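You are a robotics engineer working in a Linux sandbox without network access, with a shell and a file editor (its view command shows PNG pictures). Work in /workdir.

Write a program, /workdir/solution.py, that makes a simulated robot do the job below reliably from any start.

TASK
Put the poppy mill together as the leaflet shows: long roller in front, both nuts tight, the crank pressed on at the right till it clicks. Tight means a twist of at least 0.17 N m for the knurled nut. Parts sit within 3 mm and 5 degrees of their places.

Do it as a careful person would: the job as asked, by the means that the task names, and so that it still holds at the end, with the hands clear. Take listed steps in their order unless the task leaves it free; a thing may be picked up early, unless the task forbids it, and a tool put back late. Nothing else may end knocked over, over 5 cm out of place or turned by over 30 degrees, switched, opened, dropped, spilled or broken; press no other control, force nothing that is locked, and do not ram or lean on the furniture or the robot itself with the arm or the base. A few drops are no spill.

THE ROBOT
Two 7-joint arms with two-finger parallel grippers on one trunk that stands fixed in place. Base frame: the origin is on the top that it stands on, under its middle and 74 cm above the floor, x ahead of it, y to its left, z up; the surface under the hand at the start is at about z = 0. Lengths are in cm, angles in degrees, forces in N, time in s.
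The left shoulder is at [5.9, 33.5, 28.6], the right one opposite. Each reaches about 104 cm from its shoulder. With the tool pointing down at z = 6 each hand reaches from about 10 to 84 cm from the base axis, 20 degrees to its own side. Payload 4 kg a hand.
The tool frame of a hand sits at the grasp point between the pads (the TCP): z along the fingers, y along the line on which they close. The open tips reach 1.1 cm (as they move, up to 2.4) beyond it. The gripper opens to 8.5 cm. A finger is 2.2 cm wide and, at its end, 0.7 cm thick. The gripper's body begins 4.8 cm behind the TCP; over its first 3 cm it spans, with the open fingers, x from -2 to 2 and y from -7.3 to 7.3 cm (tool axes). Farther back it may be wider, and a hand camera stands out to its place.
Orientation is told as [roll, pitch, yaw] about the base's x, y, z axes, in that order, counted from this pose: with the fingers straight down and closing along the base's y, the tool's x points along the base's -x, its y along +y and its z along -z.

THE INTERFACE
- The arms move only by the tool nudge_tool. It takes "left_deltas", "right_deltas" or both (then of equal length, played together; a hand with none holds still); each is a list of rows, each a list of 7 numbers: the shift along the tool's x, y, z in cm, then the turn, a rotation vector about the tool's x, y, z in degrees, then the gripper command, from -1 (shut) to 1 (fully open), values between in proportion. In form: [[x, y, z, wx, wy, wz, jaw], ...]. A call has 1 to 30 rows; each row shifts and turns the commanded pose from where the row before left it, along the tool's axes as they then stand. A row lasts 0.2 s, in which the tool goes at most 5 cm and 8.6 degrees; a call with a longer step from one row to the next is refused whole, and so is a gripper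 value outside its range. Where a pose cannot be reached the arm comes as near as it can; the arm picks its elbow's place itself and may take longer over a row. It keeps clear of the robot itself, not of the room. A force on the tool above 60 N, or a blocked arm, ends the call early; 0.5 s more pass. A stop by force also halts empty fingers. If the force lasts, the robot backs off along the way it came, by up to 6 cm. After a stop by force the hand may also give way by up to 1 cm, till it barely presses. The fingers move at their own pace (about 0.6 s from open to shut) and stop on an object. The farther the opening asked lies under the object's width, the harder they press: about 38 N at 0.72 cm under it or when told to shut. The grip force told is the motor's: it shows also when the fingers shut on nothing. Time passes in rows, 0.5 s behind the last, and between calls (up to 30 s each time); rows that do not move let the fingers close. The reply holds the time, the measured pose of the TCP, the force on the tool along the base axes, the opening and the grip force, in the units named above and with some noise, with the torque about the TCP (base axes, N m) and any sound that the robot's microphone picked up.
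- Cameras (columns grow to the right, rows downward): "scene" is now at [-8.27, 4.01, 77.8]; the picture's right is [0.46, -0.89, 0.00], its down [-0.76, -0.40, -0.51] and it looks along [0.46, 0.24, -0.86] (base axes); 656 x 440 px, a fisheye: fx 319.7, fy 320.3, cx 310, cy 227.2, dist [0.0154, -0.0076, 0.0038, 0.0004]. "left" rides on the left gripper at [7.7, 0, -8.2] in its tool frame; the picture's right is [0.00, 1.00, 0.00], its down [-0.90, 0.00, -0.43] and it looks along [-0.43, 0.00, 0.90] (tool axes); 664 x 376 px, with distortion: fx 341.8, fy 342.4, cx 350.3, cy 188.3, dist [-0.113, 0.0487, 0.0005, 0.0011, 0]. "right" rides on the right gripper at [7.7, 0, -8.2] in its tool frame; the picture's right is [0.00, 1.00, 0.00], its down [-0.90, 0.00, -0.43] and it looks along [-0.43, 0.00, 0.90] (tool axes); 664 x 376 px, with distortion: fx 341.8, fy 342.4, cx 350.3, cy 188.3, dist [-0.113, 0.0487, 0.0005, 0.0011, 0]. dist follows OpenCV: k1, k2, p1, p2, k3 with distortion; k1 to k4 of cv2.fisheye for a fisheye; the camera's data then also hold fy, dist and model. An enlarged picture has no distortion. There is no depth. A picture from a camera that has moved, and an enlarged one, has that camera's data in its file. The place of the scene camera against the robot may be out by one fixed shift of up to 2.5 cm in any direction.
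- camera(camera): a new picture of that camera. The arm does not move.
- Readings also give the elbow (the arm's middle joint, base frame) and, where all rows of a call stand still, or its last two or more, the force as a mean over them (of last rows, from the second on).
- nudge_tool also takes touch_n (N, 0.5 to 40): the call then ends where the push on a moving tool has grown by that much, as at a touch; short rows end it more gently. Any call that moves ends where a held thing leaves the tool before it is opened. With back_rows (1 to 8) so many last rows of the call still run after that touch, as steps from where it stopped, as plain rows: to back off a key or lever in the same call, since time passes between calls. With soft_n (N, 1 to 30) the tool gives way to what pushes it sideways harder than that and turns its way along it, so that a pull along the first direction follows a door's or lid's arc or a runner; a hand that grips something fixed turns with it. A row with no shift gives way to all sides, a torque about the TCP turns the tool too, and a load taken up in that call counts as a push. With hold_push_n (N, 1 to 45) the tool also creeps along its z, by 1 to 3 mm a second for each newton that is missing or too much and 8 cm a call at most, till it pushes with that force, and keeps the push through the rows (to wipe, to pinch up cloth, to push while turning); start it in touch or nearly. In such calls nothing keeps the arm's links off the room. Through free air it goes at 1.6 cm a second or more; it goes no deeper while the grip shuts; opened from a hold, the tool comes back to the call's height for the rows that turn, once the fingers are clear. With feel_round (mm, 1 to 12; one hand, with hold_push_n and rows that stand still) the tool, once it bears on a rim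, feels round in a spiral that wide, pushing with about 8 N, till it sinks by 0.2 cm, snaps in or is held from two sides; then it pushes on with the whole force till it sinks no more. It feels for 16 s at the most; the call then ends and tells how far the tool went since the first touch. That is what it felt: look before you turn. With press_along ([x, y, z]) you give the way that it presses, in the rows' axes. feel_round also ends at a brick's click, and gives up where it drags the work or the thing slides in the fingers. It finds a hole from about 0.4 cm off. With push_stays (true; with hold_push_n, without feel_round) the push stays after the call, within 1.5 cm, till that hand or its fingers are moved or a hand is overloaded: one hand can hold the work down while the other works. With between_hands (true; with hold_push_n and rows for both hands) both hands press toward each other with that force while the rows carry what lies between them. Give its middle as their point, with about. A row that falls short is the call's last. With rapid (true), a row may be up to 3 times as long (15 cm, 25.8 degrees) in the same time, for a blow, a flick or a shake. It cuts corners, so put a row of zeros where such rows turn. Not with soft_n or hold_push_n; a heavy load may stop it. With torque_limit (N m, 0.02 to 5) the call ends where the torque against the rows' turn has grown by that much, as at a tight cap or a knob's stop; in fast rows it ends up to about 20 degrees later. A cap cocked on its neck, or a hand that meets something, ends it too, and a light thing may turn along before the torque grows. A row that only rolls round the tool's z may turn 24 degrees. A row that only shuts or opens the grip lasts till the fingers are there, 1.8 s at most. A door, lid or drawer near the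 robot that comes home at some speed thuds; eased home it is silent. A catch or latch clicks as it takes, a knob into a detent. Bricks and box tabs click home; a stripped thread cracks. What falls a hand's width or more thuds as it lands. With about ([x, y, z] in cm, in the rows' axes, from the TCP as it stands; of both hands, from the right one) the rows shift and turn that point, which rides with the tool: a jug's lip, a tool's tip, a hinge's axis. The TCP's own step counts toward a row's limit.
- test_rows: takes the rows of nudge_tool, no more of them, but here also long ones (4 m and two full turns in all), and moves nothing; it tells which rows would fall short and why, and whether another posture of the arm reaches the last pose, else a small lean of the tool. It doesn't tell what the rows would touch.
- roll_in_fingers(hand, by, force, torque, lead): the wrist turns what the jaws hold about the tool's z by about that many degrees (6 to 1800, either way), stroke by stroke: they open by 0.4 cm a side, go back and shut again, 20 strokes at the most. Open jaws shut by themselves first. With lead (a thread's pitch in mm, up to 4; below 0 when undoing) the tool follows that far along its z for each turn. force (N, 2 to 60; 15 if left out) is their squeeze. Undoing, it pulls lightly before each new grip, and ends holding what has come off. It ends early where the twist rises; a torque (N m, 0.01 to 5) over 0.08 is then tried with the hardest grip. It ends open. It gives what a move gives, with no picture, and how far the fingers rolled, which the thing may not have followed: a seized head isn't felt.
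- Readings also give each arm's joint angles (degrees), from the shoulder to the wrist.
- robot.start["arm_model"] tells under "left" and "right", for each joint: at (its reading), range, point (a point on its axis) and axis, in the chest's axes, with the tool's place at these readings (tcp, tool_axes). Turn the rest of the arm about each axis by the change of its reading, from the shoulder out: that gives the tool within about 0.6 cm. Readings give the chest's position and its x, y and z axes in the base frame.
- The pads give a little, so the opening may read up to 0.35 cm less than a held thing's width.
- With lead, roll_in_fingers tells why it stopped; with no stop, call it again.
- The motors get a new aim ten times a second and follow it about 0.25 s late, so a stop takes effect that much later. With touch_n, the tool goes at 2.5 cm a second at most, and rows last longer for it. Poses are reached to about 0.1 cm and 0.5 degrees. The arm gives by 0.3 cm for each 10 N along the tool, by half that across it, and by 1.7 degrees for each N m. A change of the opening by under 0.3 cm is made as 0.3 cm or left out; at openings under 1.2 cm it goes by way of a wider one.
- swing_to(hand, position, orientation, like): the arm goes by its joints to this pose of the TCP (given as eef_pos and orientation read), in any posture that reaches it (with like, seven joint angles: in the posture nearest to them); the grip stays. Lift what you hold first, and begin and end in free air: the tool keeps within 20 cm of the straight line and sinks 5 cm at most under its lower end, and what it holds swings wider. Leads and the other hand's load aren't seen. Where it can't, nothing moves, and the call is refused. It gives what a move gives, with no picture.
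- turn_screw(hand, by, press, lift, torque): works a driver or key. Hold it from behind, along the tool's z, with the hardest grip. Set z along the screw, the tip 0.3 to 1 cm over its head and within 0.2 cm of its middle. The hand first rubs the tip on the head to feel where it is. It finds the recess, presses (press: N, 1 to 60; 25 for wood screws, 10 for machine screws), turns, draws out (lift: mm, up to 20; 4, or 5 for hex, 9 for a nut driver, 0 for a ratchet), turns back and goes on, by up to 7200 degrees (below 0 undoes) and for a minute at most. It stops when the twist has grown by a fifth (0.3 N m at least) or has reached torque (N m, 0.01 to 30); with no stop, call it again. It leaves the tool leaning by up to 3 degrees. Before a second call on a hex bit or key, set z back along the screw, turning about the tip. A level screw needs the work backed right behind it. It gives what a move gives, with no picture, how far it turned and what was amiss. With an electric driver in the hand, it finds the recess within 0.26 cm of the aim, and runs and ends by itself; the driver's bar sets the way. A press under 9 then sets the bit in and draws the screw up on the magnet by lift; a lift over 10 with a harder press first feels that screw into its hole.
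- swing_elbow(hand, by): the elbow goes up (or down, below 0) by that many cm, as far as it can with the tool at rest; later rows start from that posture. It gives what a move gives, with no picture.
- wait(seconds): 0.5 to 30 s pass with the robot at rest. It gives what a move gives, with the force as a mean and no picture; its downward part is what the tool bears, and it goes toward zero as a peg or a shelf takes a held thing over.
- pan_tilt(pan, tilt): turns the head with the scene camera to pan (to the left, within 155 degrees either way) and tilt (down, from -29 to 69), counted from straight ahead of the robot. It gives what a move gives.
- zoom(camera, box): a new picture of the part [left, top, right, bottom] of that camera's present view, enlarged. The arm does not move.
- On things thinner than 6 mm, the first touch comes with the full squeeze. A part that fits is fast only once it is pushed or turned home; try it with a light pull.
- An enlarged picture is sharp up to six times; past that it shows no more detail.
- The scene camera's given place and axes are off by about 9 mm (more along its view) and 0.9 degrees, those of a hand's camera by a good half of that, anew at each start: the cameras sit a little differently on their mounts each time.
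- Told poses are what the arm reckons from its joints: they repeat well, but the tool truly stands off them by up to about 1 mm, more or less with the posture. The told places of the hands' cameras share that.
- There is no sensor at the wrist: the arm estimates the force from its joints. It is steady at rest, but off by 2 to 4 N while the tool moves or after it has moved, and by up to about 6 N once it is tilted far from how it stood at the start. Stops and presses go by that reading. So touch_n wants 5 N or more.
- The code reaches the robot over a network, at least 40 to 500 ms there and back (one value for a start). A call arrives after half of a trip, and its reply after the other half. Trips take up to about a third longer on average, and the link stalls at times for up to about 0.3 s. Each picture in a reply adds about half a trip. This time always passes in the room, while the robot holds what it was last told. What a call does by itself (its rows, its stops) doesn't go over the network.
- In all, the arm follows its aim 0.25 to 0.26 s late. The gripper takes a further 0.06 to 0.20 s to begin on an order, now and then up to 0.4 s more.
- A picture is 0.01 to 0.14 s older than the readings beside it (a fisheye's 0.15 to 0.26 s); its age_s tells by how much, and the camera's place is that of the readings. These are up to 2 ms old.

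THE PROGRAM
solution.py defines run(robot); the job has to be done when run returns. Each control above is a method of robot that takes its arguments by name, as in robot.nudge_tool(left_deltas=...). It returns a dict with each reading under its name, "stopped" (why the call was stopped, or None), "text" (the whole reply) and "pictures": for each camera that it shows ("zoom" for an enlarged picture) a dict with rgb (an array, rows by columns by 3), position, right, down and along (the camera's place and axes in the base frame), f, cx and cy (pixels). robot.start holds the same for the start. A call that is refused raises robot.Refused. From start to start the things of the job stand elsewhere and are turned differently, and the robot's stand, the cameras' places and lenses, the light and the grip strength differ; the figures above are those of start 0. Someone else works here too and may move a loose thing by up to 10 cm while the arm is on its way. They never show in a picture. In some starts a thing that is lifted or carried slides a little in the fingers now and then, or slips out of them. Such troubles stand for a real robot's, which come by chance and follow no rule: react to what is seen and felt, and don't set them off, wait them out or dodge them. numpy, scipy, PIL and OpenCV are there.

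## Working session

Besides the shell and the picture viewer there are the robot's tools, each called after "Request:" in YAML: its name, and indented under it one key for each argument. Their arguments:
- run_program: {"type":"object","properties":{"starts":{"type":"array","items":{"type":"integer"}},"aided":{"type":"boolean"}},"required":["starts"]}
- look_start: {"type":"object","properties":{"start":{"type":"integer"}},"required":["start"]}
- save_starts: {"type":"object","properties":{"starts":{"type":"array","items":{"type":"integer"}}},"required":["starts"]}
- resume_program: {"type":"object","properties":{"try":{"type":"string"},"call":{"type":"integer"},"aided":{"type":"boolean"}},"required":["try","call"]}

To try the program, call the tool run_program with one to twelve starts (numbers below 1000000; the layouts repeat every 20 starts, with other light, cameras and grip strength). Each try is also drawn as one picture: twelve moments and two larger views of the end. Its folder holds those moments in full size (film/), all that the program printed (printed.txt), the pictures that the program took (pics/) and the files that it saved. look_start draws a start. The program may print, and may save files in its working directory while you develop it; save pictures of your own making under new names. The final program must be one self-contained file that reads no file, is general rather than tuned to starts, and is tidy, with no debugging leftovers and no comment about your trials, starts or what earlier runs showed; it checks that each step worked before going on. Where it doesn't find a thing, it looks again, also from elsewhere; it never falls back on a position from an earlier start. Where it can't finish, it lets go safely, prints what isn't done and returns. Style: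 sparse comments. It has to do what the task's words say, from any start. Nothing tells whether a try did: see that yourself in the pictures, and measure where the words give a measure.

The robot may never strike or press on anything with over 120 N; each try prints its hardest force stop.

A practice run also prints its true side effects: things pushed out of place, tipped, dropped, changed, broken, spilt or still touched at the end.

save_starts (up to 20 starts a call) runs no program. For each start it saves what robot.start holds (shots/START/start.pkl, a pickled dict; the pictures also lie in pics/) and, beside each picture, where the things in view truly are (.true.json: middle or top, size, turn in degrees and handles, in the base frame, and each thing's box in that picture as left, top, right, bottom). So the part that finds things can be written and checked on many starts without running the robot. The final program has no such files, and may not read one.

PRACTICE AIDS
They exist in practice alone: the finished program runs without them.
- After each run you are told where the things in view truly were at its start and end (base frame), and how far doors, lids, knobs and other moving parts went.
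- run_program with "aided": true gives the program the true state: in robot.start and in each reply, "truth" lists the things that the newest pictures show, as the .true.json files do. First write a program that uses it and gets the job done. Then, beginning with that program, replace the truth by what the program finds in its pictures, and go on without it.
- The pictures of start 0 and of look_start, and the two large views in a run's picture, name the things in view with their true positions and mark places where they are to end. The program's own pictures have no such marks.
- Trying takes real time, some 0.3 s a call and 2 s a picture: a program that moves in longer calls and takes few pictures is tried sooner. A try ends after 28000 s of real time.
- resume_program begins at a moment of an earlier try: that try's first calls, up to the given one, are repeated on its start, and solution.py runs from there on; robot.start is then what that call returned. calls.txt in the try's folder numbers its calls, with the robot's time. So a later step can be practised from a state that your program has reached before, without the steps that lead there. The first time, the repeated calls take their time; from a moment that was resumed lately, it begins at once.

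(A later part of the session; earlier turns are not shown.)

View /workdir/runs/069_start1116/film.png

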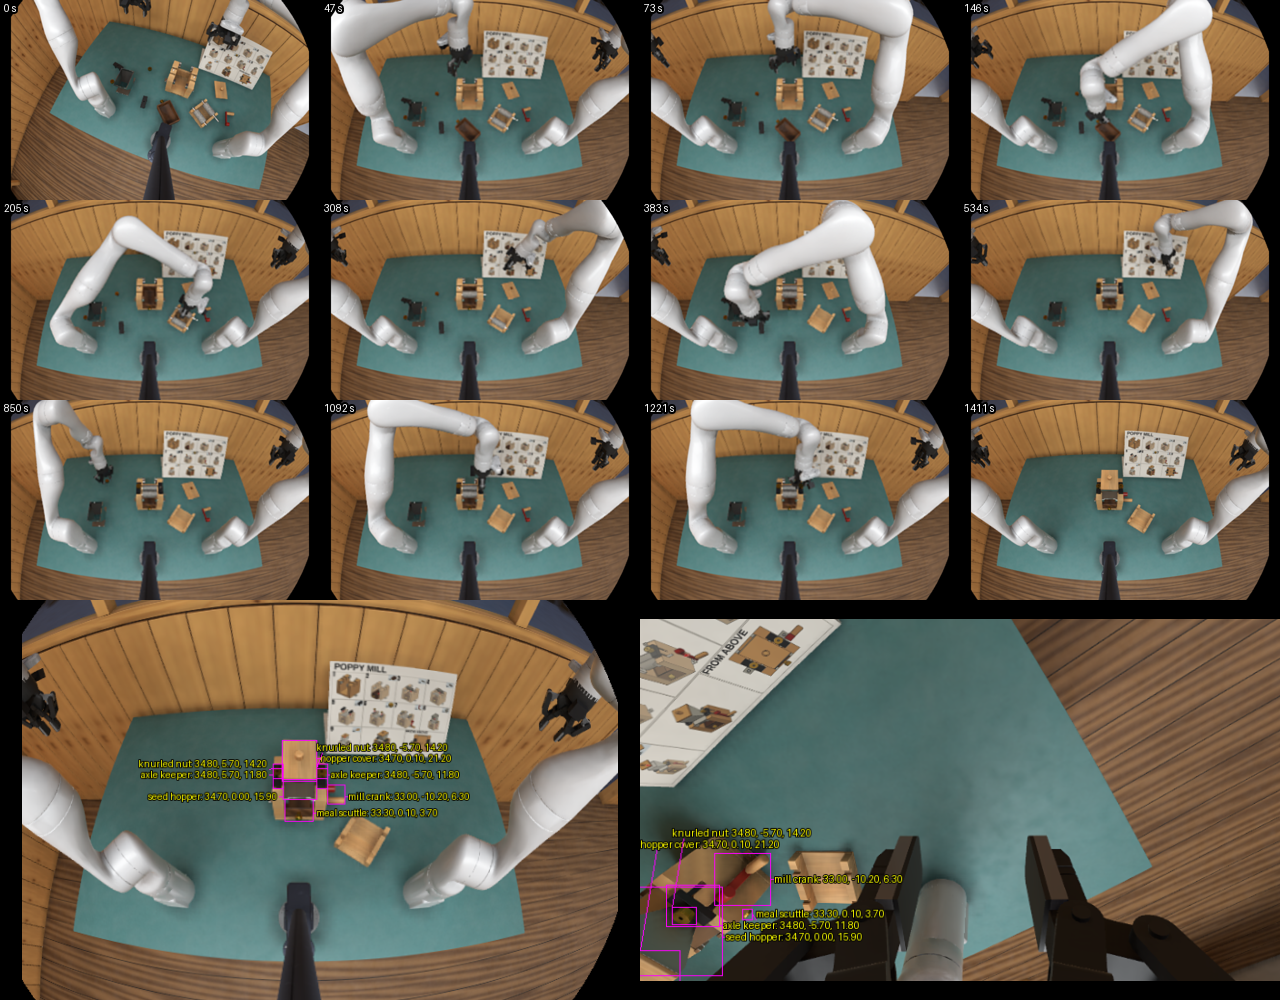

